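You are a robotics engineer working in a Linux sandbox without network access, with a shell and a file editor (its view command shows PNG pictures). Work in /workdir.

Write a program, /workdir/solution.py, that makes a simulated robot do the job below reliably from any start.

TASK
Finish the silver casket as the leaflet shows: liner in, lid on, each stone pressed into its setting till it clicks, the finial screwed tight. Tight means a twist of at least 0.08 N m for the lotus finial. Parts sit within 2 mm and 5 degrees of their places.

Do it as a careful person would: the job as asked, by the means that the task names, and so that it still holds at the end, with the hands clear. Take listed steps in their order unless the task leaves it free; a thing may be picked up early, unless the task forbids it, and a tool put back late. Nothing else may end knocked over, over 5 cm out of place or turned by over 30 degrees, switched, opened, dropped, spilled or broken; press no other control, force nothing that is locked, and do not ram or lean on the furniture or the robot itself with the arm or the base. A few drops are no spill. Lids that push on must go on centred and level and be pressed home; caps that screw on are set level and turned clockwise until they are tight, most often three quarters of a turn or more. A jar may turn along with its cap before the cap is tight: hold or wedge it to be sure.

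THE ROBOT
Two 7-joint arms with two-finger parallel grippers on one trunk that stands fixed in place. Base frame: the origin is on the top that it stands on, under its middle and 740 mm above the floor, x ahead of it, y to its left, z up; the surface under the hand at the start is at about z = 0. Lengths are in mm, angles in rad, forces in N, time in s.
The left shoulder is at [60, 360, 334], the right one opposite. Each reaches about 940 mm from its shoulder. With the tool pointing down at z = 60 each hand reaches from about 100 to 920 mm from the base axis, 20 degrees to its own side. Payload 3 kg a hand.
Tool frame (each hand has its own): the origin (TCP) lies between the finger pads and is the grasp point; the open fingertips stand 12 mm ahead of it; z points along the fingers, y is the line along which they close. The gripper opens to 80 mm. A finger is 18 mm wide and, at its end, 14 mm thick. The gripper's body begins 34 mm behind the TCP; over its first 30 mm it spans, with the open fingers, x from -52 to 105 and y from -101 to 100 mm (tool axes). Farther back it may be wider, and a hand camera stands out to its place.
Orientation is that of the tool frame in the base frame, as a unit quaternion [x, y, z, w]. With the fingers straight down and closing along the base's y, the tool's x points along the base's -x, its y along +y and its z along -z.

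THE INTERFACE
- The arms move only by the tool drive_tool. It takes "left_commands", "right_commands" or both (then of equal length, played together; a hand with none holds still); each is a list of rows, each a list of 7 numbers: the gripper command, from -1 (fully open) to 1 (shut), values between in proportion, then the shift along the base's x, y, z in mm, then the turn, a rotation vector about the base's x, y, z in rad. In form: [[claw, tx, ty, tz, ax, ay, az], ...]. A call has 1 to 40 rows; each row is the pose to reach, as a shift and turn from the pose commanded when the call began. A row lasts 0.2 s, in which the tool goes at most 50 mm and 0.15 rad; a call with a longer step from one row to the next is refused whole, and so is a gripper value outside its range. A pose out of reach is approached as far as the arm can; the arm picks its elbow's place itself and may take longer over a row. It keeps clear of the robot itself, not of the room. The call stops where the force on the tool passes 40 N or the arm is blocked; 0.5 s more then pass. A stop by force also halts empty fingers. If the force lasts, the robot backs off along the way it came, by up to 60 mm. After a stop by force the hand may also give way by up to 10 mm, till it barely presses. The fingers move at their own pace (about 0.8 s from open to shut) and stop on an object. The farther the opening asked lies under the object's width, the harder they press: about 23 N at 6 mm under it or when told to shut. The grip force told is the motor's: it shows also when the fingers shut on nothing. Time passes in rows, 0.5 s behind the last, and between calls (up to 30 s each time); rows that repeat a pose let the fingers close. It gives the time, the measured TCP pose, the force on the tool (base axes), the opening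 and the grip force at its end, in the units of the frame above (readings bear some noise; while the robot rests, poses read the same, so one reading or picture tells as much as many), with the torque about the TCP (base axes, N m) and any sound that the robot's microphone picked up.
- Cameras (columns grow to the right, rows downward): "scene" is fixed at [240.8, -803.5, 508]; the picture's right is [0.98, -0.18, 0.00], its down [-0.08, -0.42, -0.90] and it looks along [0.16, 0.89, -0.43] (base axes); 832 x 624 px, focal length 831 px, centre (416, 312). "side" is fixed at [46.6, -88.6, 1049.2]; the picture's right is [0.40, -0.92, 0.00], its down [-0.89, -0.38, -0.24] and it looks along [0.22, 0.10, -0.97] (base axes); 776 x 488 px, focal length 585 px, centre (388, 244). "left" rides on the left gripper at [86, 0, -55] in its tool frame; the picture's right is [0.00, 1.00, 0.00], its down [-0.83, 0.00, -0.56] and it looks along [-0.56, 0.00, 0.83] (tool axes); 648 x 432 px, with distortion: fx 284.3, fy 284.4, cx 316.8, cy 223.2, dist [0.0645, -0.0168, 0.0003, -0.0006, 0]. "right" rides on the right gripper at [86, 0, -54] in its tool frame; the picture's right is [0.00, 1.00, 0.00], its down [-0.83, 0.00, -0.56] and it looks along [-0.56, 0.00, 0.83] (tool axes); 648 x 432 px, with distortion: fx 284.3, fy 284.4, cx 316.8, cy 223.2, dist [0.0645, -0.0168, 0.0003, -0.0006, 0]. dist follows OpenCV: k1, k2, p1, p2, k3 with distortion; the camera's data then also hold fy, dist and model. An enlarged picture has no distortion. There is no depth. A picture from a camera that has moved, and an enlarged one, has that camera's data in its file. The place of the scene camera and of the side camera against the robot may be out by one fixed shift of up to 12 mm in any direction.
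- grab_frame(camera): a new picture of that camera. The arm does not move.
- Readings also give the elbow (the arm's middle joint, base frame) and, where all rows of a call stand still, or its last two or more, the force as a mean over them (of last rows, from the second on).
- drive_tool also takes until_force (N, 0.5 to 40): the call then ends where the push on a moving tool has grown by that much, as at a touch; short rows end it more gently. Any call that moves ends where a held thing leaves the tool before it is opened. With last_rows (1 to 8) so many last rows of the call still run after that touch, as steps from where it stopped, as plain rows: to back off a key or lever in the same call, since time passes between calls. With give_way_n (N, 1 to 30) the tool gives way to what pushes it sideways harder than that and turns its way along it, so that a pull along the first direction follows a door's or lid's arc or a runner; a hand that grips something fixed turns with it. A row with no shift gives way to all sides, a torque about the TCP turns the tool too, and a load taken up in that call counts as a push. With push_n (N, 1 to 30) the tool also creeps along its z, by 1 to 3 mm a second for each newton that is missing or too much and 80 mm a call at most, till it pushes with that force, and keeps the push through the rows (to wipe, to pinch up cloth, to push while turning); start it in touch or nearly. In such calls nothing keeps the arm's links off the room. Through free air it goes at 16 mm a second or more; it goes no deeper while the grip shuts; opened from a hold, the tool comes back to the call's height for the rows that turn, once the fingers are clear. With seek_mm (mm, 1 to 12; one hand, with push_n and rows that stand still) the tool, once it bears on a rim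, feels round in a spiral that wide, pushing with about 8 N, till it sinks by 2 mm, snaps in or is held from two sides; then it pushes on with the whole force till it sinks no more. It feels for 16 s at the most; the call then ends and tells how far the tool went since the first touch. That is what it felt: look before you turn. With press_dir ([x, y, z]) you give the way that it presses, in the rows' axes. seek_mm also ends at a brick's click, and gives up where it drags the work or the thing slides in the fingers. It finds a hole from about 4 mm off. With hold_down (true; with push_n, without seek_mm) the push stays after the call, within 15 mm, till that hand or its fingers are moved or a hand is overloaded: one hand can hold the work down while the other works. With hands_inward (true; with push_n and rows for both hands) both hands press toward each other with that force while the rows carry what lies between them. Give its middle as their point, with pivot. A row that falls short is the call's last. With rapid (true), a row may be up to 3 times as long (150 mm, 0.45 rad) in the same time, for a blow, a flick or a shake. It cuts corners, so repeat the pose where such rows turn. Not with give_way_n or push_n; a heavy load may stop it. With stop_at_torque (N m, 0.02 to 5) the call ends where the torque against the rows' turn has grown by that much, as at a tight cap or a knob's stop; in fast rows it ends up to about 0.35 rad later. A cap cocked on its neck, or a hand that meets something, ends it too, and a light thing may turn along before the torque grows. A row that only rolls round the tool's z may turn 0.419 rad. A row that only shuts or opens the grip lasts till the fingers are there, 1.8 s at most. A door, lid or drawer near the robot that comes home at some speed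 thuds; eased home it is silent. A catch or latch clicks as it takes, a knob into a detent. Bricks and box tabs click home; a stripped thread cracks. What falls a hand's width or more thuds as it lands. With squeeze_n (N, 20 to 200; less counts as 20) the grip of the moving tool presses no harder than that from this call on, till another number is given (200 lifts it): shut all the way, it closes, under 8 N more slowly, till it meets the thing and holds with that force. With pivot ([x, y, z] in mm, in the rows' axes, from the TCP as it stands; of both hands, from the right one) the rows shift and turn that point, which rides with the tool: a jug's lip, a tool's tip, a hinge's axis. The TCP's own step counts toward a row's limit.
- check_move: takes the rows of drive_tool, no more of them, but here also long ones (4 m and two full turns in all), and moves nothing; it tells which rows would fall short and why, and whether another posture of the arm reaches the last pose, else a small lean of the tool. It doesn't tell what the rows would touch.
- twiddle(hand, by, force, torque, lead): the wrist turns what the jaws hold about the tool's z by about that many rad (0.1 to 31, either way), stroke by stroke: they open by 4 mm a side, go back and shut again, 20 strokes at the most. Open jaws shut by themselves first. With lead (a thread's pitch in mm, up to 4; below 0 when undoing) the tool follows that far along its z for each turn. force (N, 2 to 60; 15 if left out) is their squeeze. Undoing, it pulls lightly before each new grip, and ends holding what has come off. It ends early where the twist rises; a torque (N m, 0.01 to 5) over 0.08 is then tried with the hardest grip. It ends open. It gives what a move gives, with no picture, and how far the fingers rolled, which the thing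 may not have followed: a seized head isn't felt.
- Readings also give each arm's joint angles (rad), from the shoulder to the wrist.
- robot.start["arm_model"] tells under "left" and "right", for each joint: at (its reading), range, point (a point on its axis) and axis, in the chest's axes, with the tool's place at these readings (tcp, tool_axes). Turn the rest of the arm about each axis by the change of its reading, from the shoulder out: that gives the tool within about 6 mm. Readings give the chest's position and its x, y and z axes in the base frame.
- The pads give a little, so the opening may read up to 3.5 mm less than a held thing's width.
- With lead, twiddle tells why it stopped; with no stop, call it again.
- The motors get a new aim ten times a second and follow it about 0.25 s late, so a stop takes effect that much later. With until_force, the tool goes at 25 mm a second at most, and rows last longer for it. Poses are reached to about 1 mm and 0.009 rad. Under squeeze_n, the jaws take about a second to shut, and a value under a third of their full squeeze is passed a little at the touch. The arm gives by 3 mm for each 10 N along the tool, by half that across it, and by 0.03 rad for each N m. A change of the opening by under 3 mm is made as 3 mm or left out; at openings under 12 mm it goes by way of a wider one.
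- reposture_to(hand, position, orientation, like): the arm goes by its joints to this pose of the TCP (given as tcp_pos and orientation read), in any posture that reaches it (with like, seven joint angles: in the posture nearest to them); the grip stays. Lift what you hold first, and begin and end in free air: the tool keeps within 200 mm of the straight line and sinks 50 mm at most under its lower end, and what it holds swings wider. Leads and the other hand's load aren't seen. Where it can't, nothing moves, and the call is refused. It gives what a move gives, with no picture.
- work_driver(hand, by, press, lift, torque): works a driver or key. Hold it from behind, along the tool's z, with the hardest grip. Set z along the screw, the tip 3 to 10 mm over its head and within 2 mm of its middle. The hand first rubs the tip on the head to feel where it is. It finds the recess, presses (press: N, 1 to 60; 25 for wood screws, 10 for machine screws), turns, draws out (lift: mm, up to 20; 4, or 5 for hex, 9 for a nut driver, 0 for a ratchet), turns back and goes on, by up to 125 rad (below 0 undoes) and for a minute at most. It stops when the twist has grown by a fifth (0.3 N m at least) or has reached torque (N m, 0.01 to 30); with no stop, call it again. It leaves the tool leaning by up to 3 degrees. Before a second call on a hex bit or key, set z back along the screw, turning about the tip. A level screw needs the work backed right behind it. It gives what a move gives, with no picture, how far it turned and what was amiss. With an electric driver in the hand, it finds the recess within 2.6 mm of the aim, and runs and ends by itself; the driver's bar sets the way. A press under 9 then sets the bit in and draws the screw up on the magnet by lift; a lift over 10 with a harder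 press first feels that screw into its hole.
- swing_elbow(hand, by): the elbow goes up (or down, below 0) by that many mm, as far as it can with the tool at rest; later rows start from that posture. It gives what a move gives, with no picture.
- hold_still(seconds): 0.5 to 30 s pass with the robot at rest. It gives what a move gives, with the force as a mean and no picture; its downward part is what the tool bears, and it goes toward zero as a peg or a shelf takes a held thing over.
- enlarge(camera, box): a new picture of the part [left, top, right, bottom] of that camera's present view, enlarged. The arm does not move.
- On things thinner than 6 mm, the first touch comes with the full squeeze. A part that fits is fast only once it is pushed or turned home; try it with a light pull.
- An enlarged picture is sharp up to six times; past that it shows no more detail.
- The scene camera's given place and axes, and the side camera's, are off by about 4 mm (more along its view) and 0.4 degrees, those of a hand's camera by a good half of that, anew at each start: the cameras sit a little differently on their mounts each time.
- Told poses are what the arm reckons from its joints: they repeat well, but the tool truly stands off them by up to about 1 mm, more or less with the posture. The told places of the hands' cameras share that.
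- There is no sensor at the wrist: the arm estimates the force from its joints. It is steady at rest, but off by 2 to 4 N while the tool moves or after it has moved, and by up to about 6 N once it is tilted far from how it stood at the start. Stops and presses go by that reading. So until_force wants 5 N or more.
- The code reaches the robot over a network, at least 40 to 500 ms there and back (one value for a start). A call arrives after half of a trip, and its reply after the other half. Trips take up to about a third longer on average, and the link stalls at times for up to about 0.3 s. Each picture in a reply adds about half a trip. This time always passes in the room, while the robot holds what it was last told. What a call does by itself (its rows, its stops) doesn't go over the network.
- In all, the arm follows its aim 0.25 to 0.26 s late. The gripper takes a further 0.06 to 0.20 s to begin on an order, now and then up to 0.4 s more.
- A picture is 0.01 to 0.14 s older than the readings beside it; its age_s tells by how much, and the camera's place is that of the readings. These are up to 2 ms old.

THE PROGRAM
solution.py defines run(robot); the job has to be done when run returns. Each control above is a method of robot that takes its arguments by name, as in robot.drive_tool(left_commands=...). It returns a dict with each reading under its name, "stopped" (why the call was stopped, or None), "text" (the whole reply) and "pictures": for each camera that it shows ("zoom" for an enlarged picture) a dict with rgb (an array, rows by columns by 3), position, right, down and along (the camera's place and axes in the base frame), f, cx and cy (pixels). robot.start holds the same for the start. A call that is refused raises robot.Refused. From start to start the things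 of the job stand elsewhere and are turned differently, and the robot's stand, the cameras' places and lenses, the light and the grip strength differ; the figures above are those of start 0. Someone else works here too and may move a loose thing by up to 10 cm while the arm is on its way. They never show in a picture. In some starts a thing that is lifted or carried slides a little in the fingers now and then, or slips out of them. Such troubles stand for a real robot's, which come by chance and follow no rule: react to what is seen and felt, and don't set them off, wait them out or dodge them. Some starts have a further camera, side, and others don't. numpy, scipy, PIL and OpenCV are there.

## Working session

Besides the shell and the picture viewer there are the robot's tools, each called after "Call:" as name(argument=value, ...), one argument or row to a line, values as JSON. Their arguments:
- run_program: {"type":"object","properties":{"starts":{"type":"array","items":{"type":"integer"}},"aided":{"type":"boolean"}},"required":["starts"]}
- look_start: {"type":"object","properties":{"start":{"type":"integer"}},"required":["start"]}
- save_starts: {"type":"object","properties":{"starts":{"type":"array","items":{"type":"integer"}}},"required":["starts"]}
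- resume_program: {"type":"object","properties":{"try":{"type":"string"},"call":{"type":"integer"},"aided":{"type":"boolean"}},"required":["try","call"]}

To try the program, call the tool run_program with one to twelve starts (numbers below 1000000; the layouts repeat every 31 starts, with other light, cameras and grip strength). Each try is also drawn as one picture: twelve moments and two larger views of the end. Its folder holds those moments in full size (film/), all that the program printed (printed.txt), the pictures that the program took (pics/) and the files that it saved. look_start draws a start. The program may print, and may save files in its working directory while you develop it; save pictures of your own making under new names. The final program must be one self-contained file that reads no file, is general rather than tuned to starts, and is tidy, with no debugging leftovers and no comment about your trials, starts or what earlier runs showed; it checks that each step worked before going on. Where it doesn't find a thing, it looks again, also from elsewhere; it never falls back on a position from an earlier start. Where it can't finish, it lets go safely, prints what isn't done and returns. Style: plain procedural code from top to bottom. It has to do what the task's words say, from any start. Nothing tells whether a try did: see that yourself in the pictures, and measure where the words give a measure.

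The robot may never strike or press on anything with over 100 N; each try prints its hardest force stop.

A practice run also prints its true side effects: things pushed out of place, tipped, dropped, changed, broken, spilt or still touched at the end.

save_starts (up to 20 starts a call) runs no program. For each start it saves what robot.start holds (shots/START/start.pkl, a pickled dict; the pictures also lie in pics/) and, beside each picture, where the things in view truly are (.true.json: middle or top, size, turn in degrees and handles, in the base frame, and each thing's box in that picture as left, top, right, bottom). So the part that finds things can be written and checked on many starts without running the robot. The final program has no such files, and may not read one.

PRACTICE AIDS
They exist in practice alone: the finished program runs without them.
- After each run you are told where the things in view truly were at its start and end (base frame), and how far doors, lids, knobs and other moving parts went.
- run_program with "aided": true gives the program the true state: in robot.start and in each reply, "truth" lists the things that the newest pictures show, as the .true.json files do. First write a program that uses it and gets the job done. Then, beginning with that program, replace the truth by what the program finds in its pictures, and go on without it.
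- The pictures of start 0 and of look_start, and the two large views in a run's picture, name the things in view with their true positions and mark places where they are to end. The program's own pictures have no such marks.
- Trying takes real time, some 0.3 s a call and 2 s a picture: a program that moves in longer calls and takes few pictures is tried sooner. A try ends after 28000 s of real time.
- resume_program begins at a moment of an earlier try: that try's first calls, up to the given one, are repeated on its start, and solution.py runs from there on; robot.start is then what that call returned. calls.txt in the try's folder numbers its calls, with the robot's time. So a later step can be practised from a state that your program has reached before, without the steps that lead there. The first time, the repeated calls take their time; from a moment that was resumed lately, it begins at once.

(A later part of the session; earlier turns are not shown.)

```bash
cd /workdir && cat dev/src/55_measure.py dev/src/60_plan.py
```

```text
# ---------------------------------------------------------------- measuring parts closely

COMPASS = oval(1, 1, 0, count=48)[:, 0, :2]
FLOORS = np.array([0, 8, 12, 56])           # bench, sorting board, casket's plinth, lid on the casket


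def corners(part, T=None):
    return apply(part["pose"] if T is None else T, np.vstack(SOLIDS[part["kind"]]))


def middle(part):
    return apply(part["pose"], (0, 0, np.vstack(SOLIDS[part["kind"]])[:, 2].max() / 2))


def stone_outline(view, kind, centre):
    """How far a stone's patch of colour reaches in each direction of a view, and in which
    directions its end is in plain sight. None if no such patch lies near the centre."""
    tint = view["log"] @ np.float32(HUES[kind])
    tint -= np.median(tint)
    scale = magnification(view, centre)
    _, labels, stats, middles = cv2.connectedComponentsWithStats((tint > 0.5).astype(np.uint8))
    areas, gaps = stats[:, 4] / scale ** 2, np.linalg.norm(middles - project(view, centre), axis=1) / scale
    gaps[(areas < 30) | (areas > 520)] = np.inf
    if gaps.min() > 22:
        return None
    patch = labels == gaps.argmin()
    patch = (cv2.dilate(patch.astype(np.uint8), np.ones((7, 7))) > 0) & (tint > np.median(tint[patch]) / 2)
    patch = cv2.morphologyEx(patch.astype(np.uint8), cv2.MORPH_OPEN, np.ones((3, 3)))
    points = np.argwhere(patch)[:, ::-1]
    reach = points @ COMPASS.T
    ends = points[reach.argmax(0)]
    plain = cv2.erode(view["free"], np.ones((5, 5)))[ends[:, 1], ends[:, 0]]
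    return dict(view=view, reach=reach.max(0) + 0.3, plain=plain / scale)


def outline_gaps(outline, points):
    """By how many mm the hull of the points passes the outline in each direction."""
    return ((project(outline["view"], points) @ COMPASS.T).max(-2) - outline["reach"]) * outline["plain"]


def fit_stone(kind, outlines, start, spread, floor=None):
    """Fits a stone's pose to its outlines, its lowest corner near the floor. Gives pose and misfit."""
    def gaps(x):
        points = apply(varied(start, x), CORNERS[kind])
        seen = np.concatenate([outline_gaps(o, points) + x[6] * (o["plain"] > 0) for o in outlines])
        return np.r_[np.arcsinh(seen / 0.25) * 0.6, x / [*spread, 0.1], 0 if floor is None else (points[:, 2].min() - floor) / 0.9]

    fit = least_squares(gaps, np.zeros(7), x_scale=np.r_[spread, 0.1], max_nfev=25)
    count = sum(np.count_nonzero(o["plain"]) for o in outlines)
    return varied(start, fit.x), np.sqrt(2 * fit.cost / max(count - 3, 1)) / 2.4


def locate_stone(part, views):
    """A loose stone's pose, whichever way it lies; None if it is not there."""
    kind, guess = part["kind"], middle(part)
    dump("stone", kind, views, part["pose"], None)  #D
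    outlines = [outline for outline in (stone_outline(view, kind, guess) for view in views) if outline]
    if len(outlines) < len(views):
        return None
    centres = [2 * (o["reach"] @ COMPASS) / len(COMPASS) for o in outlines]
    centre = least_squares(lambda p: np.r_[np.ravel([project(v, p) - c for v, c in zip(views, centres)]), p[2] - guess[2]], guess).x
    floor = FLOORS[np.abs(centre[2] - 5.5 - FLOORS).argmin()]
    rolls = {"turquoise": (0, 45, 90, 135), "amethyst": (0, 45), "garnet": (0,)}[kind]
    fits = []
    for tilts in ((0,), (30, 60), (90, 120), (150, 180)):
        tries = [shift(*centre) @ turn(z=yaw) @ turn(y=tilt) @ turn(z=roll) @ shift(z=-4.5)
                 for tilt in tilts for roll in rolls for yaw in range(0, 360, 15)]
        misfit = 0
        for outline in outlines:
            gaps = outline_gaps(outline, np.array([apply(T, CORNERS[kind]) for T in tries]))
            misfit = misfit + ((gaps - gaps @ COMPASS @ COMPASS.T * 2 / len(COMPASS)) ** 2).sum(1)
        loose = 30 if tilts[0] else 0.3
        fits.append(fit_stone(kind, outlines, tries[misfit.argmin()], [5, 5, 5, loose, loose, 30], floor))
    T, misfit = min(fits, key=lambda fit: fit[1])
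    if fits[0][1] < 1.25 * misfit + 0.03:
        T, misfit = fits[0]
    trace("stone", kind, show(T), "floor", floor, [(round(lean(f[0])), round(float(f[1]), 2)) for f in fits])  #D
    return T if misfit < 0.45 else None


def finial_edges(view, T):
    """The outline that the finial, collar and bud, shows to a view."""
    pieces = [CORNERS["finial"][keep] for keep in (CORNERS["finial"][:, 2] <= 9, CORNERS["finial"][:, 2] >= 9)]
    pixels = [project(view, apply(T, piece)).astype(np.float32) for piece in pieces]
    edges = []
    for piece, own, other in zip(pieces, pixels, pixels[::-1]):
        hull = piece[cv2.convexHull(own, returnPoints=False)[:, 0]]
        outline = np.vstack([line(p, q, 1.2) for p, q in zip(hull, np.roll(hull, -1, 0))])
        inside = [cv2.pointPolygonTest(cv2.convexHull(other), tuple(p), True) for p in project(view, apply(T, outline[:, 0]))]
        edges.append(outline[np.array(inside) < -1])
    return np.vstack(edges)


def visible_edges(kind, view, T):
    if kind == "finial":
        return finial_edges(view, T)
    skirt = SKIRTS.get(kind, EDGES[kind][:0])
    outward = ((apply(inverse(T), view["camera"][:3, 3]) - skirt[:, 0]) * np.cross(skirt[:, 1], (0, 0, 1))).sum(1)
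    return np.vstack([EDGES[kind], skirt[outward > 12]])


def fit_shape(kind, views, start, spread):
    """Fits the pose of a part that is known by its edges. Gives the pose and the fit's quality."""
    def shape(view, T):
        return visible_edges(kind, view, T)

    dump("shape", kind, views, start, spread)  #D
    start = search_edges(views, shape, start, spread)
    for reaches in ((0.8,), (0.8,), (0.6, 0.4)):
        start = slide_edges(views, shape, start, 0.35)[1]       # a fit may have caught the edge next to the right one
        edges = [shape(view, start) for view in views]
        x, quality = fit_edges(lambda x: [(v, placed(varied(start, x), e)) for v, e in zip(views, edges)],
                               np.maximum(spread, 0.3), reaches)
        start = varied(start, x)
    return start, quality


def best_shape(kind, views, tries, enough):
    """The best of the fits from several starts and spreads; stops at one that is good enough."""
    fits = []
    for start, spread in tries:
        fits.append(fit_shape(kind, views, start, spread))
        if fits[-1][1] > enough:
            break
    T, quality = max(fits, key=lambda fit: fit[1])
    trace("shape", kind, show(T), [round(float(f[1]), 2) for f in fits])  #D
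    return T, quality


def locate_finial(part, views):
    """The loose finial's pose, lying or standing; None if it is not there."""
    x, y, z = middle(part)
    dump("loc", "finial", views, part["pose"], None)  #D
    floor = FLOORS[np.abs(z - (17 if lean(part["pose"]) < 45 else 10.3) - FLOORS).argmin()]
    starts = [shift(x, y, floor + 10.3) @ turn(z=yaw) @ shift(x=-17) @ turn(y=90) for yaw in range(0, 360, 12)]
    found = sorted((slide_edges(views, finial_edges, T, 0.9) for T in starts + [shift(x, y, floor)]), key=lambda f: -f[0])
    T, quality = best_shape("finial", views, [(T, [0.8, 0.8, 0.8, 0.2, 0.2, 4]) for _, T in found[:8]], 0.62)
    trace("   finial scores", [round(float(f[0]), 2) for f in found[:6]])  #D
    return T if quality > 0.4 else None


def locate_box(part, views):
    """The pose of the casket, the liner or the lid; None if it is not there."""
    kind, guess = part["kind"], part["pose"]
    floors = np.array({"casket": [0], "liner": [0, 8, 16], "lid": [0, 8, 46]}[kind])
    level = shift(*guess[:2, 3], floors[np.abs(floors - guess[2, 3]).argmin()]) @ turn(z=heading(guess))
    T, quality = best_shape(kind, views, [(level, [k, k, 0.1, 0.05, 0.05, 0.7 * k]) for k in (3, 6, 1.5)], 0.65)
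    if quality > 0.42 and abs(T[2, 3] - level[2, 3]) < 2.6 and lean(T) < 1.5:
        return T
    T, quality = best_shape(kind, views, [(guess, [k] * 6) for k in (2, 4, 7)], 0.7)
    return T if quality > 0.48 else None


def locate(part, views):
    """Measures a part anew. False if it is not where it was."""
    T = (locate_stone if part["kind"] in STONES else locate_finial if part["kind"] == "finial" else locate_box)(part, views)
    if T is not None:
        part["pose"] = T
        check(part)  #D
    return T is not None


def view_of(hand, part):
    """A close view of a part."""
    points = apply(part["pose"], EDGES["casket"][:, 0]) if part["kind"] == "casket" else corners(part)
    return close_view(hand, points, 12 if part["kind"] in CORNERS else 8)


def past(view, points):
    """The view without what lies behind these points."""
    hidden = np.zeros_like(view["free"])
    cv2.fillConvexPoly(hidden, cv2.convexHull(project(view, points).astype(np.int32)), 1)
    return dict(view, free=view["free"] * (1 - cv2.dilate(hidden, np.ones((9, 9)))))


# ---------------------------------------------------------------- planning grips

ROUND = ("lid", "garnet", "finial")         # gripped on a round part, from any side
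# Where a part is gripped: the height of that point on its axis, how far ahead of the TCP the
# point is best held, and how far at the most.
GRIPS = {"liner": (22, 0, 8), "lid": (19, 7, 10), "finial": (16, 6.5, 10), **dict.fromkeys(STONES, (3.15, 6, 12.2))}
HOVER = {"liner": 90, "lid": 70, **dict.fromkeys(CORNERS, 45)}     # a part is measured from that high over its grip
TILTS = (0, 10, 20, 30, 40, 47, 55, -10, -20, -27, -33)


def width_along(part, axis):
    """The part's width where it is gripped, along an axis of the base frame."""
    if part["kind"] in CORNERS:
        return np.ptp(corners(part) @ axis)
    return {"liner": 6.0, "lid": 16.0}[part["kind"]]


def closing_yaws(part, step):
    """The tool's headings for gripping a part, each with how far the pads then are from square."""
    kind, R = part["kind"], part["pose"][:3, :3]
    if kind in ROUND:
        level = R[:, 2] if abs(R[2, 2]) < 0.97 else np.array([1, 0, 0])
    else:
        level = R[:, np.abs(R[2, :2]).argmin()]
    for yaw in np.degrees(np.arctan2(level[1], level[0])) + np.arange(0, 360, step):
        across = np.abs(turn(z=yaw)[:3, 1] @ R)
        square = np.hypot(*across[:2]) if kind in ROUND else across[0] if kind == "liner" else across[:2].max()
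        yield yaw, np.degrees(np.arccos(min(square, 1)))


def pad_place(kind, slopes):
    """Where on the pads (across, ahead) to hold a part so that at each tilt the fingertips stay
    within the room that there is under the gripped point."""
    across = np.arange(-6, 6.1, 1)
    ahead = np.full(len(across), GRIPS[kind][1], float)
    for tilt, room in slopes:
        down = -downward(0, tilt)[2]
        ahead = np.maximum(ahead, FINGERTIP + (8.4 * abs(down[0]) - across * down[0] - room) / down[2])
    best = (ahead + 0.25 * np.abs(across)).argmin()
    return across[best], ahead[best]


def grips(part, yaw_step):
    """The ways to grip a part: the tool's pose, its opening, the tilt to let go at, a cost, and
    whether the part can go straight to its place like that."""
    kind, T = part["kind"], part["pose"]
    point = apply(T, (0, 0, GRIPS[kind][0]))
    offsets, upright = corners(part) - point, lean(T) < 8
    for yaw, skew in closing_yaws(part, yaw_step):
        axis = turn(z=yaw)[:3, 1]
        if kind == "liner" and skew > 16:
            continue
        lengthwise = kind != "turquoise" or abs(axis @ T[:3, 1]) > 0.7
        opening = width_along(part, axis) + (10 if kind in CORNERS else 20)
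        for tilt in TILTS:
            for after in [tilt] if upright else TILTS:
                spin = turn(*axis * (after - tilt))[:3, :3]
                leaning = np.degrees(np.arccos(np.clip(spin[2] @ T[:3, 2], -1, 1)))
                if kind == "finial" and leaning > 17 and after != tilt:
                    continue
                for gap in (2.7, 1.3, 3.8) if kind in CORNERS else (0,):
                    rooms = [-(offsets @ up).min() - gap if gap else 14 if kind == "liner" else 5 for up in ((0, 0, 1), spin[2])]
                    across, ahead = pad_place(kind, zip((tilt, after), rooms))
                    final = upright and tilt == 0 and skew < 3 and lengthwise and gap in (0, 2.7)
                    cost = skew / 12 + (abs(tilt) + abs(after)) / 60 + 0.4 * (tilt < -25) + 0.4 * (after < -25) + 0.5 * (gap > 3)
                    if not upright:
                        cost += max(leaning - 10, 0) / 10 + 2 * (not lengthwise) + 0.6 * max(ahead - 9, 0)
                    if ahead < GRIPS[kind][2] + (gap > 3):
                        yield dict(tool=shift(*point) @ downward(yaw, tilt) @ shift(-across, 0, -ahead),
                                   opening=opening, after=after, final=final, cost=cost + 4 * (not final))


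def off_centre_grips(part):
    """Grips beside a hemmed-in part, where one closing finger sweeps it over the level floor to the other."""
    floor = corners(part)[:, 2].min()
    for grip in grips(part, 7.5):
        for share in (0, 0.5, -0.5, 1, -1):
            offset = share * (82 - max(grip["opening"], 20)) / 2
            T = grip["tool"] @ shift(y=offset)
            if abs(state["heights"][2][cells(T[:3, 3])] - floor) < 3:
                yield dict(grip, tool=T, opening=min(grip["opening"] + 2 * abs(offset), 80), final=False,
                           cost=grip["cost"] + 4 * grip["final"] + 2 * abs(share))


def symmetries(kind):
    return range(0, 360, {"garnet": 15, "finial": 15, "amethyst": 90}.get(kind, 180))


def reachable(hand, tools, costs, height):
    """The tool poses that the hand reaches from that height over them, easiest first: the cost,
    the number of the pose and the posture at that height."""
    usable = np.flatnonzero(np.isfinite(costs))
    if not len(usable):
        return []
    targets = np.array(tools)[usable]
    q, effort = postures(hand, shift(z=height) @ targets)
    lower_q, reached = solve_joints(hand, targets, q, 10, relax=0.03)
    effort[~reached | (arm_clearance(hand, lower_q) < 0)] = np.inf
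    return sorted([(costs[i] + effort[k], i, q[k]) for k, i in enumerate(usable) if np.isfinite(effort[k])], key=lambda o: o[0])


def placings(hand, part, hold, job):
    """The tool poses and postures that put a part, held like that, in its place; easiest first."""
    tools = [seat(job) @ shift(z=job["proud"]) @ turn(z=by) @ inverse(hold) for by in symmetries(part["kind"])]
    opening = width_along(part, (part["pose"] @ inverse(hold))[:3, 1]) + 5
    costs = body_crowding(tools) + (finger_crowding(tools, opening) if part["kind"] in STONES else 0)
    return [(cost, tools[i], q) for cost, i, q in reachable(hand, tools, costs, HOVER[part["kind"]])]


def seat(job):
    return job["host"]["pose"] @ shift(*job["at"])


def ranked(part, job, options, settled):
    """The best few of the grips, each with the hand and the posture for it. The settled hand is loath to move."""
    tools = np.array([option["tool"] for option in options])
    openings = np.array([np.ceil(option["opening"] / 2) * 2 for option in options])
    costs = np.array([option["cost"] for option in options]) + body_crowding(tools)
    costs[clearance(shift(z=HOVER[part["kind"]] / 2) @ tools, HAND_BODY, 2) < 0] = np.inf
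    for opening in set(openings[np.isfinite(costs)]):
        same = np.isfinite(costs) & (openings == opening)
        costs[same] += finger_crowding(tools[same], opening, shutting=True)
    found = []
    for hand in HANDS:
        extra = 0.7 * state["parked"][hand] + np.zeros(len(options))
        if settled:
            extra += [min(apart(tool(hand), T)[1] / 12, 1) if hand == settled else 2 for T in tools]
        order = np.argsort(costs + extra)
        ways = []
        for batch in (order[:60], order[60:240], order[240:1200:4]):
            if not ways or ways[0][0] > (costs + extra)[batch].min(initial=np.inf) + 2:
                ways += reachable(hand, tools, np.where(np.isin(np.arange(len(order)), batch), costs + extra, np.inf), HOVER[part["kind"]])
                ways.sort(key=lambda way: way[0])
        for cost, i, q in ways[:5]:
            plan = dict(options[i], hand=hand, q=q)
            if plan["final"]:
                ends = placings(hand, part, inverse(plan["tool"]) @ part["pose"], job)
                plan["final"] = bool(ends)
                cost += ends[0][0] / 2 if ends else 5
            found.append(dict(plan, cost=cost))
    return sorted(found, key=lambda plan: plan["cost"])


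def best_plan(part, job, settled=None):
    """The best way to take up a part; None if there is none."""
    map_obstacles(without=part)
    options = list(grips(part, 15))
    found = ranked(part, job, options, settled)
    if not found or found[0]["cost"] > min(option["cost"] for option in options) + 12:
        found += ranked(part, job, options[:1] + list(off_centre_grips(part)), settled)
    return min(found, key=lambda plan: plan["cost"], default=None)


def free_spots(hand, part, job):
    """Open, level places on the bench where this hand can leave a part for the hand that sets it."""
    heights, radius = state["heights"][2], np.linalg.norm(corners(part) - middle(part), axis=1).max()
    room = [cv2.distanceTransform(free.astype(np.uint8), cv2.DIST_L2, 3) * CELL
            for free in ((heights < 1) & (MAP_X > 0), (heights > 7) & (heights < 9), heights < 35)]
    setter = min(HANDS, key=lambda h: abs(np.hypot(*(seat(job)[:2, 3] - (60, 360 * SIDE[h]))) - 560))
    scores = np.minimum(np.maximum(room[0], room[1]) - radius, 32) / 8 + np.minimum(room[2], 115) / 40
    scores -= np.hypot(MAP_X - seat(job)[0, 3], MAP_Y - seat(job)[1, 3]) / 400
    for arm in (hand, setter):
        scores -= np.maximum(np.abs(np.hypot(MAP_X - 60, MAP_Y - 360 * SIDE[arm]) - 540) - 150, 0) / 30
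    scores[np.maximum(room[0], room[1]) < radius + 5] = -np.inf
    return [(MAP_X[at], MAP_Y[at], float(heights[at]), -scores[at]) for at in peaks(scores, 6, 60, -20)]
```

```bash
cd /workdir && cat dev/src/70_handle.py dev/src/80_assemble.py dev/src/90_main.py dev/src/99_trace.py; cat dev/build.sh dev/resume.sh dev/tr.sh
```

```text
# ---------------------------------------------------------------- taking up and putting down

def above(T, height):
    return shift(z=height) @ T


def in_sight(hand, T, part):
    """Whether the hand's camera has the whole part in its picture when the tool is at T."""
    lens = dict(state["lens"][hand], camera=T @ state["mount"][hand])
    pixels = project(lens, corners(part))
    return (pixels > 12).all() and (pixels < np.array(lens["rgb"].shape[1::-1]) - 12).all()


def look_from_above(hand, part):
    """Measures the part under the hand, from there and from a step aside."""
    hover, views = tool(hand), []
    level = unit(np.cross(hover[:3, 1], (0, 0, -1)))
    steps = [shift(*by * level) @ hover for by in (-70, -50)] + [shift(*50 * level + (0, 0, 25)) @ hover, above(hover, 50)]
    aside = next((T for T in steps if (part["kind"] not in CORNERS or in_sight(hand, T, part)) and way_is_clear(hand, T)), None)
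    for place in [hover] if aside is None else [aside, hover]:
        move(hand, place, stride=25, rest=2)
        views.append(view_of(hand, part))
        if state["held"]:
            views[-1] = past(views[-1], apply(views[-1]["tool"], corners(*state["held"][1:])))
    return locate(part, views)


def inspect(part):
    """Measures a part from wherever a hand can look down on it. False if it is not there."""
    targets = [shift(*middle(part)) @ shift(z=height) @ downward(yaw, tilt)
               for yaw in range(0, 360, 30) for tilt in (0, 30) for height in (70, 120)]
    hand = travel_to_any(targets, costs=[T[2, 3] / 40 for T in targets])
    if hand:
        set_opening(hand, 60)
    return bool(hand) and look_from_above(hand, part)


def approach(part, job):
    """Brings a hand over a part and measures it there. Gives the plan for taking it up, or None
    if the part is not there."""
    hand, height, measured = None, HOVER[part["kind"]], False
    for _ in range(14):
        plan = best_plan(part, job, settled=hand)
        trace("plan", part["kind"], middle(part), plan and (plan["hand"][0], round(float(plan["cost"]), 1), plan["final"], round(heading(plan["tool"]) + 180), round(np.degrees(np.arcsin(plan["tool"][2, 0]))), plan["after"], round(plan["opening"])))  #D
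        if plan is None and measured:
            break
        if plan is None:
            there = inspect(part)
        else:
            gap, angle = apart(tool(plan["hand"]), above(plan["tool"], height))
            if plan["hand"] == hand and gap < 12 and angle < 10:
                return plan
            hand = plan["hand"] if travel(plan["hand"], plan["tool"], plan["q"], height) else None
            if hand is None:
                continue
            set_opening(hand, max(plan["opening"], 40))
            there = look_from_above(hand, part)
        if not there:
            return None
        measured = True
    raise Stuck(f"the {part['kind']} lies where neither hand can take it up")


def holds(hand, part):
    return reading(hand, "width") > {"liner": 2.5, "lid": 11, "finial": 13}.get(part["kind"], 5)


def take_up(part, plan):
    """Grips and lifts a part. Gives its pose in the tool's frame, or None if the grip missed."""
    hand, target = plan["hand"], plan["tool"]
    height = tool(hand)[2, 3] - target[2, 3]
    state["opening"][hand] = plan["opening"]
    settle(hand, above(target, height), within=1.0)
    blocked = lower(hand, height - 6) or lower(hand, 5, stride=1.2)
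    if not blocked:
        settle(hand, target, within=0.5, until_force=9)
        hold = inverse(tool(hand)) @ part["pose"]
        hold[1, 3] -= apply(hold, (0, 0, GRIPS[part["kind"]][0]))[1]
        set_opening(hand, 0)
        trace("gripped", part["kind"], "width", reading(hand, "width"), "off", difference(target, tool(hand))[0])  #D
        nudge(hand, (0, 0, 12), stride=4)
    rise(hand, target[2, 3] + 45)
    if blocked or not holds(hand, part):
        trace("missed", blocked)  #D
        set_opening(hand, plan["opening"])
        return None
    state["held"] = (hand, part, hold)
    return hold


def let_go(hand, part, hold, by=8):
    """Opens the hand a little and draws it straight up."""
    part["pose"] = tool(hand) @ hold
    set_opening(hand, reading(hand, "width") + by)
    state["held"] = None
    nudge(hand, (0, 0, 24), stride=6)


def put_down(hand, part, hold, job, tilt):
    """Sets the held part down on a free spot, the tool at that tilt or as near it as can be."""
    map_obstacles(without=part)
    spots = free_spots(hand, part, job)
    for share in (1, 0.8, 0.5, 0):
        tools, costs = [], []
        for x, y, z, cost in spots:
            for yaw in range(0, 360, 20):
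                T = downward(yaw, tilt * share)
                centre = middle(dict(part, pose=T @ hold))
                lowest = min(corners(part, T @ hold)[:, 2].min(), apply(T, finger_points(0))[:, 2].min() - 0.6)
                tools.append(shift(x - centre[0], y - centre[1], z - lowest) @ T)
                outward = unit(np.array([x - 60, y - 360 * SIDE[hand]]))
                costs.append(cost + 4 * abs((T @ hold)[:2, 2] @ outward + 0.3))     # a lying part's top to the side
        costs = costs + body_crowding(tools) + finger_crowding(tools, float(reading(hand, "width")) + 12)
        for _, i, q in reachable(hand, tools, costs, 25)[:5]:
            if travel(hand, tools[i], q, 25):
                if holds(hand, part):
                    lower(hand, tool(hand)[2, 3] - tools[i][2, 3] - 5, force=8) or lower(hand, 5.4, stride=1, force=6)
                    let_go(hand, part, hold, by=12)
                    trace("put down", show(part["pose"]), "tilt", tilt * share)  #D
                state["held"] = None
                return
    raise Stuck(f"there is no room to put the {part['kind']} down")


# ---------------------------------------------------------------- putting the parts in their places

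def held_pose(hand, part, hold):
    """Where the held part now sits in the hand; None if it has slid too far to be set like that."""
    kind = part["kind"]
    view = view_of(hand, dict(part, pose=tool(hand) @ hold))
    expected = view["tool"] @ hold
    if kind in STONES:
        dump("held", kind, [view], expected, None)  #D
        outline = stone_outline(view, kind, middle(dict(part, pose=expected)))
        if outline is None:
            return None
        rim = -outline["reach"][COMPASS[:, 1].argmin()]             # the picture shows its base uppermost
        slid = (rim - project(view, corners(part, expected))[:, 1].min()) / magnification(view, expected[:3, 3])
        trace("in hand", kind, "slid", slid)  #D
        return hold if abs(slid) < 1.6 else None
    if kind == "finial":
        T, quality = fit_shape(kind, [view], expected, [1.5, 1.5, 0.1, 0.1, 0.1, 0.1])
        trace("in hand finial", difference(expected, T)[0], quality)  #D
        return hold if quality > 0.25 and apart(T, expected)[0] < 2.2 else None
    T, quality = best_shape(kind, [view], [(expected, [1, 1, 1, 1, 1, 1.5]), (expected, [3, 3, 3, 5, 5, 5])], 0.55)
    good = quality > 0.4 and lean(T) < 7
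    trace("in hand", kind, "moved (tool axes)", (inverse(view["tool"]) @ T)[:3, 3] - hold[:3, 3], np.degrees(difference(expected, T)[1]), quality, good)  #D
    return inverse(view["tool"]) @ T if good else None


def aim(hand, part, hold, job):
    """The tool pose that seats the held part."""
    now = tool(hand) @ hold
    goal = shift(*seat(job)[:3, 3]) @ turn(z=heading(seat(job)))
    if part["kind"] in ("garnet", "finial"):
        goal = shift(*goal[:3, 3]) @ turn(z=heading(now))
    else:
        goal = min((goal @ turn(z=by) for by in symmetries(part["kind"])), key=lambda T: apart(T, now)[1])
    if part["kind"] in CORNERS:
        level = downward(heading(goal) - heading(now) + heading(tool(hand)) + 180)
        return shift(*goal[:3, 3] - (level @ hold)[:3, 3]) @ level
    return goal @ inverse(hold)


def bring(hand, part, hold, job):
    """Carries the held part over its place and measures both. Gives how it is held there; None if
    it has to be put down again or is lost."""
    for _ in range(4):
        ways = placings(hand, part, hold, job)
        if not ways or not holds(hand, part):
            break
        if travel(hand, *ways[0][1:], HOVER[part["kind"]]) and holds(hand, part):
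            return held_pose(hand, part, hold) if look_from_above(hand, job["host"]) else None
    return None


def set_box(hand, part, hold, target, job):
    """Lowers the liner or the lid into the casket and presses it home. True if it then sits in
    its place; if it sticks on the way, the hand keeps it."""
    entry = 42 if part["kind"] == "liner" else 12
    move(hand, above(target, entry + 4), stride=12)
    settle(hand, above(target, entry))
    if not lower(hand, entry - 3, stride=2):
        lower(hand, 14, stride=0.6, force=18)
    trace("box down", part["kind"], difference(target, tool(hand))[0], reading(hand, "ft_force"))  #D
    if tool(hand)[2, 3] > target[2, 3] + 3.5 or not holds(hand, part):
        rise(hand, target[2, 3] + entry + 20)
        return False
    let_go(hand, part, hold, by=12)
    part["pose"] = seat(job)
    if part["kind"] == "lid":
        move(hand, above(target, HOVER["lid"]), stride=25)
        if not look_from_above(hand, part):
            return False
    return np.abs(part["pose"][:3, 3] - seat(job)[:3, 3]).max() < 2.2 and lean(part["pose"]) < 1.5


def clicked():
    return state["heard"].rfind("snap") > state["heard"].rfind("pop")


def press(hand, target):
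    """Presses with the shut fingertips, step by step and free of side force, till a click comes."""
    set_opening(hand, 0)
    move(hand, above(target, 10), stride=8)
    settle(hand, above(target, 7))
    idle = reading(hand, "ft_force")
    nudge(hand, (0, 0, -5), stride=0.8, rest=2)
    for _ in range(20):
        force = reading(hand, "ft_force") - idle
        trace("  press", difference(target, tool(hand))[0], force)  #D
        if clicked() or force[2] > 33 or tool(hand)[2, 3] < target[2, 3] - 3:
            break
        if not nudge(hand, (0.12 * force[0], 0.12 * force[1], -1), stride=0.5, rest=2):
            break
    trace("pressed", clicked(), difference(target, tool(hand))[0], reading(hand, "ft_force") - idle)  #D
    nudge(hand, (0, 0, 45), stride=10)


def set_stone(hand, part, hold, target, job):
    """Stands a stone in the mouth of its setting and presses it home. True if it clicked in."""
    move(hand, above(target, 10), stride=8)
    settle(hand, above(target, 6), within=0.25)
    state["heard"] = ""
    idle = reading(hand, "ft_force")  #D
    nudge(hand, (0, 0, -5), stride=0.8, rest=2)
    trace("stone down", part["kind"], difference(target, tool(hand))[0], reading(hand, "ft_force") - idle)  #D
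    let_go(hand, part, hold, by=6)
    top = seat(job)[:3, 3] + (0, 0, CORNERS[part["kind"]][:, 2].max() + FINGERTIP)
    press(hand, pose(top, target[:3, :3]))
    part["pose"] = target @ hold
    return clicked()


def twist(hand, by):
    """Turns the finial with the fingers. Gives how far they rolled and why they stopped."""
    reply = call("twiddle", hand=hand, by=by, force=15, torque=0.14, lead=PITCH * np.sign(by).item())
    trace("twist", by, reply.get("fingers rolled"), reply["stopped"], tool(hand)[:3, 3], reading(hand, "width"))  #D
    return abs(reply.get("fingers rolled") or 0), reply["stopped"] or ""


def screw_on(hand, part, hold, target, job):
    """Sets the finial on the stud and screws it down. True if it ran down the thread to a tight
    stop; otherwise the hand takes it off again."""
    move(hand, above(target, 16), stride=8)
    settle(hand, above(target, 11), within=0.25)
    lower(hand, 12, stride=1, force=6)
    trace("finial down", difference(target, tool(hand))[0])  #D
    if tool(hand)[2, 3] < target[2, 3] + 7.6:
        keep()  #D
        turned, stop = 0, ""
        while turned < 60 and not stop:
            rolled, stop = twist(hand, 12.6)
            turned += max(rolled, 1)
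            state["opening"][hand] = float(reading(hand, "width"))
            nudge(hand, (*(target - tool(hand))[:2, 3], 0), stride=2)
        if turned > 22 and "twist" in stop:
            part["pose"], state["held"] = seat(job), None
            nudge(hand, (0, 0, 45), stride=8)
            return True
        for _ in range(3):
            if reading(hand, "grasp_force") < 3:
                twist(hand, -25.0)
        set_opening(hand, 0)
    nudge(hand, (0, 0, 45), stride=4)
    return False


def next_part(kind):
    """The likeliest loose part of that kind; looks over the bench again if none is known."""
    for again in range(3):
        if again:
            survey()
        loose = [part for part in parts_of(kind) if not part.get("set")]
        if loose:
            return max(loose, key=lambda part: part["score"])
    raise Stuck(f"no loose {kind} is to be seen")


def install(job):
    """Fetches a part and sets it in its place, by way of free spots where it needs a new grip."""
    kind = job["kind"]
    for _ in range(10):
        part = next_part(kind)
        part["score"] = 2
        plan = approach(part, job)
        if plan is None:
            state["missing"].append((kind, middle(part)))
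            survey()
            continue
        hand, hold = plan["hand"], take_up(part, plan)
        if hold is None:
            continue
        setter = set_stone if kind in STONES else screw_on if kind == "finial" else set_box
        for _ in range(3 if plan["final"] else 0):
            measured = bring(hand, part, hold, job) if state["held"] else None
            if measured is None:
                break
            if setter(hand, part, measured, aim(hand, part, measured, job), job):
                part["set"] = True
                return part
        if state["held"] and holds(hand, part):
            put_down(hand, part, hold, job, plan["after"])
        state["held"] = None
    raise Stuck(f"the {kind} would not go in its place")


# ---------------------------------------------------------------- the job

# Each step: the part, what it goes on, its place there, and how far it stands proud at first.
STEPS = ([("liner", "casket", (0, 0, 16), 0), ("lid", "casket", (0, 0, 46), 0)]
         + [(kind, "lid", (*at, LID_TOP), 1.5) for kind in STONES for at in SETTINGS[kind]]
         + [("finial", "lid", (0, 0, BOSS_TOP), 4)])


def begin(robot):
    start = robot.start
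    state.clear()
    state.update(robot=robot, now=start, heard="", parts=[], missing=[], surveys=0, held=None, steps=list(STEPS), random=np.random.default_rng(0),
                 arms=start["arm_model"], chest=np.array(start["chest position"], float),
                 opening={hand: 80.0 for hand in HANDS}, parked={hand: False for hand in HANDS},
                 refused={hand: [] for hand in HANDS})
    state["lens"] = {hand: start["pictures"][hand] for hand in HANDS}
    state["told mount"] = {hand: inverse(tool(hand)) @ told_camera(state["lens"][hand]) for hand in HANDS}
    state["mount"] = dict(state["told mount"])
    unseen = np.clip(1.5 * (MAP_X - 340), 90, 275) + 900 * (MAP_X > 740)
    state["ground"] = np.maximum(robot_heights(), unseen).astype(np.float32)
    map_obstacles()


def prepare():
    for hand in HANDS:
        hand_back_off(hand)
    for hand in HANDS:
        calibrate(hand)
    for _ in range(3):
        survey()
        if parts_of("casket"):
            return
    raise Stuck("the casket is not to be seen")


def assemble():
    while state["steps"]:
        keep()  #D
        kind, host, at, proud = state["steps"][0]
        install(dict(kind=kind, host=parts_of(host)[0], at=at, proud=proud))
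        state["steps"].pop(0)


def run(robot):
    begin(robot)
    try:
        prepare()
        assemble()
    except Stuck as reason:
        print("Not done:", reason)
    for hand in HANDS:
        rise(hand, 250)
np.set_printoptions(precision=2, suppress=True, linewidth=200, legacy="1.25")  #D
def trace(*words):  #D
    line = " ".join([f"[{state.get('now',{}).get('time_s',0):.0f}]"] + [str(round(float(w), 2) if isinstance(w, (float, np.floating)) else w) for w in words])  #D
    if state.get("offline"): print(line)  #D
    else: open("trace.txt", "a").write(line + "\n")  #D
def show(T): return np.r_[T[:3, 3], heading(T), lean(T)]  #D
def check(part):  #D
    near = [t for t in state.get("truth") or [] if part["kind"] in t["name"].split()[-1]]  #D
    if near:  #D
        t = min(near, key=lambda t: np.linalg.norm(t["centre"] - middle(part)))  #D
        trace("   truth err", part["kind"], middle(part) - t["centre"], "yaw", (heading(part["pose"]) - t["yaw"] + 45) % 90 - 45, "tilt", t["tilt"])  #D
def keep():  #D
    import pickle; pickle.dump({k: v for k, v in state.items() if k not in ("robot", "now", "heights")}, open("state_%02d_%.2f.pkl" % (11 - len(state["steps"]), state["now"]["time_s"]), "wb"))  #D
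def dump(tag, kind, views, start, spread):  #D
    if state.get("offline") or state.get("dumped") is views[-1]["rgb"]: return  #D
    import pickle; state["dumped"] = views[-1]["rgb"]; state["dumps"] = state.get("dumps", 0) + 1  #D
    pickle.dump((kind, [{k: v for k, v in view.items() if k != "log"} for view in views], start, spread, state.get("truth")), open("fit_%04d_%03d_%s_%s.pkl" % (state["now"]["time_s"], state["dumps"], tag, kind), "wb"))  #D
def watch(control, reply):  #D
    for hand in HANDS if "left_tcp_pos" in reply else ():  #D
        q = np.array(reply[hand + "_joint angles"]); old = state.setdefault("oldq", {}).get(hand, q)  #D
        if abs(q[2] - old[2]) > .45 or hand not in state["oldq"]: trace("  swivel", hand, control, reading(hand, "tcp_pos"), q); state["oldq"][hand] = q  #D
#!/bin/bash
# build.sh [final]  -> /workdir/solution.py (and dev/sol.py for offline use)
cd /workdir/dev
cat src/*.py > sol.py
if [ "$1" = final ]; then grep -v '#D$' sol.py > ../solution.py; else cp sol.py ../solution.py; fi
[ -n "$2" ] && cat "$2" >> ../solution.py
python3 -c "import ast;ast.parse(open('/workdir/solution.py').read())"
#!/bin/bash
# resume.sh RUN STEP [extra] -> builds solution.py that resumes at the kept state of that step; prints call number
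f=$(ls /workdir/runs/$1/state_$(printf %02d $2)_*.pkl | sort -t_ -k4 -n | ${PICK:-head -1}); t=$(basename $f .pkl | cut -d_ -f3)
cat > /tmp/res.py <<F

def run(robot):
    import pickle
    state.clear(); state.update(pickle.load(open("$f", "rb")), robot=robot, now=robot.start)
    if "left_tcp_pos" not in robot.start: call("hold_still", seconds=0.5)
    map_obstacles()
    try:
        resumed()
    except Stuck as reason:
        print("Not done:", reason)
    for hand in HANDS: rise(hand, 250)
def resumed(): assemble()
F
[ -n "$3" ] && cat $3 >> /tmp/res.py
/workdir/dev/build.sh dev /tmp/res.py
echo "time $t"; grep -n "" /workdir/runs/$1/calls.txt | python3 -c "
import sys,re
t=$t; L=[l for l in sys.stdin]
for l in L:
    m=re.search(r'(\d+\.\d+) s',l)
    if m and abs(float(m.group(1))-t)<.6: print(l[:110].rstrip())"
#!/bin/bash
# tr.sh RUN from to [width]
awk -F'[][]' -v a=$2 -v b=$3 '$2>=a && $2<=b' /workdir/runs/$1/trace.txt | grep -v "${SKIP:-  press\|survey\|truth err}" | sed 's/  */ /g; s/\[ /[/g; s/ \]/]/g' | sed -E "s/(plans [a-z]+ \[\([^)]*\)).*/\1/" | cut -c1-${4:-150}
```

```bash
cd /workdir && dev/build.sh dev
```

```text
(no output)
```

Call:
run_program(
  starts=[2,4,5,7],
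  aided=true,
)

```text
start 2: the program ran to its end; ended at 1060 s after 707 calls; force stops 0; side effects: none; picture: runs/026_start2/film.png
truly, at the start (base frame, mm): velvet liner middle [376.0, 171.0, 14.0], turned 105.0 degrees; casket lid middle [376.0, 370.0, 16.0], turned -76.0 degrees; oval turquoise middle [86.0, 75.0, 6.0], turned -163.0 degrees; oval turquoise middle [384.0, 31.0, 6.0], turned 135.0 degrees; square amethyst middle [338.0, -108.0, 13.0], turned -100.0 degrees; square amethyst middle [472.0, -191.0, 5.0], turned -96.0 degrees; round garnet middle [86.0, -189.0, 5.0], turned 106.0 degrees; round garnet middle [412.0, -27.0, 5.0], turned -154.0 degrees; round garnet middle [232.0, -145.0, 13.0], turned 75.0 degrees; round garnet middle [141.0, 77.0, 5.0], turned -82.0 degrees; lotus finial middle [265.0, 183.0, 11.0], turned -116.0 degrees; leaflet middle [575.0, 110.0, 133.0], turned -84.0 degrees; leaflet middle [564.0, -510.0, 133.0], turned -90.0 degrees; silver casket middle [263.0, 60.0, 32.0], turned -90.0 degrees; teal-stone link middle [353.0, -342.0, 25.0], turned -90.0 degrees
truly, at the end (base frame, mm): velvet liner middle [262.0, 60.0, 30.0], turned -90.0 degrees; casket lid middle [262.0, 59.0, 62.0], turned -90.0 degrees; oval turquoise middle [262.0, 90.0, 62.0], turned 88.0 degrees; oval turquoise middle [263.0, 28.0, 62.0], turned 86.0 degrees; square amethyst middle [290.0, 60.0, 61.0], turned 1.0 degrees; square amethyst middle [234.0, 59.0, 61.0], turned 90.0 degrees; round garnet middle [234.0, 13.0, 61.0], turned -119.0 degrees; round garnet middle [233.0, 105.0, 61.0], turned -66.0 degrees; round garnet middle [292.0, 14.0, 61.0], turned 30.0 degrees; round garnet middle [291.0, 106.0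, 61.0], turned 113.0 degrees; lotus finial middle [262.0, 59.0, 87.0], turned 19.0 degrees; silver casket middle [262.0, 59.0, 32.0], turned -90.0 degrees; sorting board middle [288.0, -134.0, 4.0], turned -90.0 degrees; leaflet middle [575.0, 110.0, 133.0], turned -84.0 degrees; file tray middle [130.0, 690.0, 7.0], turned -90.0 degrees

start 4: the program ran to its end; ended at 1502 s after 818 calls; force stops 0; side effects: none; picture: runs/026_start4/film.png
truly, at the start (base frame, mm): velvet liner middle [161.0, 211.0, 14.0], turned 25.0 degrees; casket lid middle [361.0, 348.0, 16.0], turned 116.0 degrees; oval turquoise middle [334.0, -130.0, 14.0], turned 129.0 degrees; oval turquoise middle [215.0, -94.0, 6.0], turned 83.0 degrees; square amethyst middle [408.0, 58.0, 5.0], turned 54.0 degrees; square amethyst middle [295.0, 199.0, 5.0], turned 18.0 degrees; round garnet middle [312.0, -243.0, 5.0], turned 152.0 degrees; round garnet middle [125.0, -152.0, 5.0], turned 48.0 degrees; round garnet middle [120.0, 77.0, 5.0], turned 167.0 degrees; round garnet middle [81.0, -109.0, 5.0], turned -138.0 degrees; lotus finial middle [153.0, 12.0, 10.0], turned 40.0 degrees; leaflet middle [587.0, 151.0, 133.0], turned -93.0 degrees; sorting board middle [377.0, -124.0, 4.0], turned -90.0 degrees; teal-stone link middle [353.0, -342.0, 25.0], turned -90.0 degrees; leaflet middle [564.0, -510.0, 133.0], turned -90.0 degrees; teal-stone link middle [293.0, -342.0, 25.0], turned -90.0 degrees
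truly, at the end (base frame, mm): velvet liner middle [264.0, 61.0, 30.0], turned 90.0 degrees; casket lid middle [263.0, 60.0, 62.0], turned -90.0 degrees; oval turquoise middle [264.0, 29.0, 62.0], turned 86.0 degrees; oval turquoise middle [263.0, 91.0, 62.0], turned -90.0 degrees; square amethyst middle [235.0, 60.0, 61.0], turned -90.0 degrees; square amethyst middle [291.0, 60.0, 61.0], turned 90.0 degrees; round garnet middle [293.0, 14.0, 61.0], turned -165.0 degrees; round garnet middle [235.0, 14.0, 61.0], turned 25.0 degrees; round garnet middle [292.0, 106.0, 61.0], turned 0.0 degrees; round garnet middle [234.0, 106.0, 61.0], turned -164.0 degrees; lotus finial middle [263.0, 60.0, 87.0], turned -66.0 degrees; silver casket middle [263.0, 60.0, 32.0], turned -90.0 degrees; sorting board middle [377.0, -124.0, 4.0], turned -90.0 degrees; leaflet middle [587.0, 151.0, 133.0], turned -93.0 degrees

start 5: the program ran to its end; ended at 1403 s after 895 calls; force stops 0; side effects: none; picture: runs/026_start5/film.png
truly, at the start (base frame, mm): velvet liner middle [164.0, 159.0, 14.0], turned 35.0 degrees; casket lid middle [280.0, 299.0, 16.0], turned 11.0 degrees; oval turquoise middle [380.0, 101.0, 6.0], turned 61.0 degrees; oval turquoise middle [219.0, -175.0, 14.0], turned -10.0 degrees; square amethyst middle [330.0, 6.0, 5.0], turned 153.0 degrees; square amethyst middle [91.0, -80.0, 5.0], turned 23.0 degrees; round garnet middle [115.0, -148.0, 5.0], turned 129.0 degrees; round garnet middle [283.0, -302.0, 5.0], turned -128.0 degrees; round garnet middle [327.0, -82.0, 5.0], turned -85.0 degrees; round garnet middle [372.0, -83.0, 5.0], turned 178.0 degrees; lotus finial middle [363.0, -251.0, 11.0], turned 54.0 degrees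; leaflet middle [530.0, 25.0, 133.0], turned -96.0 degrees; teal-stone link middle [303.0, -392.0, 25.0], turned -90.0 degrees; sorting board middle [242.0, -183.0, 4.0], turned -92.0 degrees; teal-stone link middle [243.0, -392.0, 25.0], turned -90.0 degrees; leaflet middle [514.0, -560.0, 133.0], turned -90.0 degrees
truly, at the end (base frame, mm): velvet liner middle [213.0, 10.0, 30.0], turned 90.0 degrees; casket lid middle [213.0, 10.0, 62.0], turned -89.0 degrees; oval turquoise middle [213.0, 41.0, 62.0], turned -88.0 degrees; oval turquoise middle [213.0, -21.0, 62.0], turned 92.0 degrees; square amethyst middle [241.0, 10.0, 61.0], turned 1.0 degrees; square amethyst middle [185.0, 10.0, 61.0], turned -89.0 degrees; round garnet middle [185.0, -36.0, 61.0], turned 131.0 degrees; round garnet middle [184.0, 56.0, 61.0], turned -70.0 degrees; round garnet middle [243.0, -36.0, 61.0], turned -83.0 degrees; round garnet middle [242.0, 56.0, 61.0], turned 89.0 degrees; lotus finial middle [213.0, 10.0, 87.0], turned 37.0 degrees; silver casket middle [213.0, 10.0, 32.0], turned -90.0 degrees; sorting board middle [242.0, -183.0, 4.0], turned -92.0 degrees; leaflet middle [530.0, 25.0, 133.0], turned -96.0 degrees

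start 7: the program ran to its end; ended at 1365 s after 1034 calls; force stops 0; side effects: none; picture: runs/026_start7/film.png
truly, at the start (base frame, mm): velvet liner middle [79.0, 176.0, 14.0], turned -54.0 degrees; casket lid middle [267.0, 350.0, 16.0], turned 95.0 degrees; oval turquoise middle [285.0, 224.0, 6.0], turned 64.0 degrees; oval turquoise middle [290.0, -119.0, 14.0], turned 146.0 degrees; square amethyst middle [239.0, -136.0, 13.0], turned -154.0 degrees; square amethyst middle [419.0, 128.0, 5.0], turned -81.0 degrees; round garnet middle [178.0, 19.0, 5.0], turned -62.0 degrees; round garnet middle [353.0, 135.0, 5.0], turned 148.0 degrees; round garnet middle [405.0, -223.0, 5.0], turned 59.0 degrees; round garnet middle [316.0, -28.0, 6.0], turned -74.0 degrees; lotus finial middle [425.0, -15.0, 11.0], turned 71.0 degrees; leaflet middle [581.0, 81.0, 133.0], turned -88.0 degrees; leaflet middle [564.0, -460.0, 133.0], turned -90.0 degrees; silver casket middle [263.0, 110.0, 32.0], turned -90.0 degrees; teal-stone link middle [353.0, -292.0, 25.0], turned -90.0 degrees; teal-stone link middle [293.0, -292.0, 25.0], turned -90.0 degrees
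truly, at the end (base frame, mm): velvet liner middle [264.0, 110.0, 30.0], turned 90.0 degrees; casket lid middle [264.0, 109.0, 62.0], turned 90.0 degrees; oval turquoise middle [264.0, 140.0, 62.0], turned 89.0 degrees; oval turquoise middle [264.0, 78.0, 62.0], turned -91.0 degrees; square amethyst middle [292.0, 109.0, 61.0], turned -90.0 degrees; square amethyst middle [236.0, 109.0, 61.0], turned 90.0 degrees; round garnet middle [293.0, 155.0, 61.0], turned 165.0 degrees; round garnet middle [235.0, 63.0, 61.0], turned -106.0 degrees; round garnet middle [293.0, 63.0, 62.0], turned -178.0 degrees; round garnet middle [235.0, 155.0, 61.0], turned -178.0 degrees; lotus finial middle [425.0, -15.0, 11.0], turned 71.0 degrees; silver casket middle [264.0, 110.0, 32.0], turned -90.0 degrees; sorting board middle [223.0, -99.0, 4.0], turned -75.0 degrees; leaflet middle [581.0, 81.0, 133.0], turned -88.0 degrees; teal-stone link middle [293.0, -292.0, 25.0], turned -90.0 degrees; teal-stone link middle [353.0, -292.0, 25.0], turned -90.0 degrees
Not done: the garnet lies where neither hand can take it up
```

```bash
cd /workdir; ls runs | tail -5
```

```text
025_start3
026_start2
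026_start4
026_start5
026_start7
```

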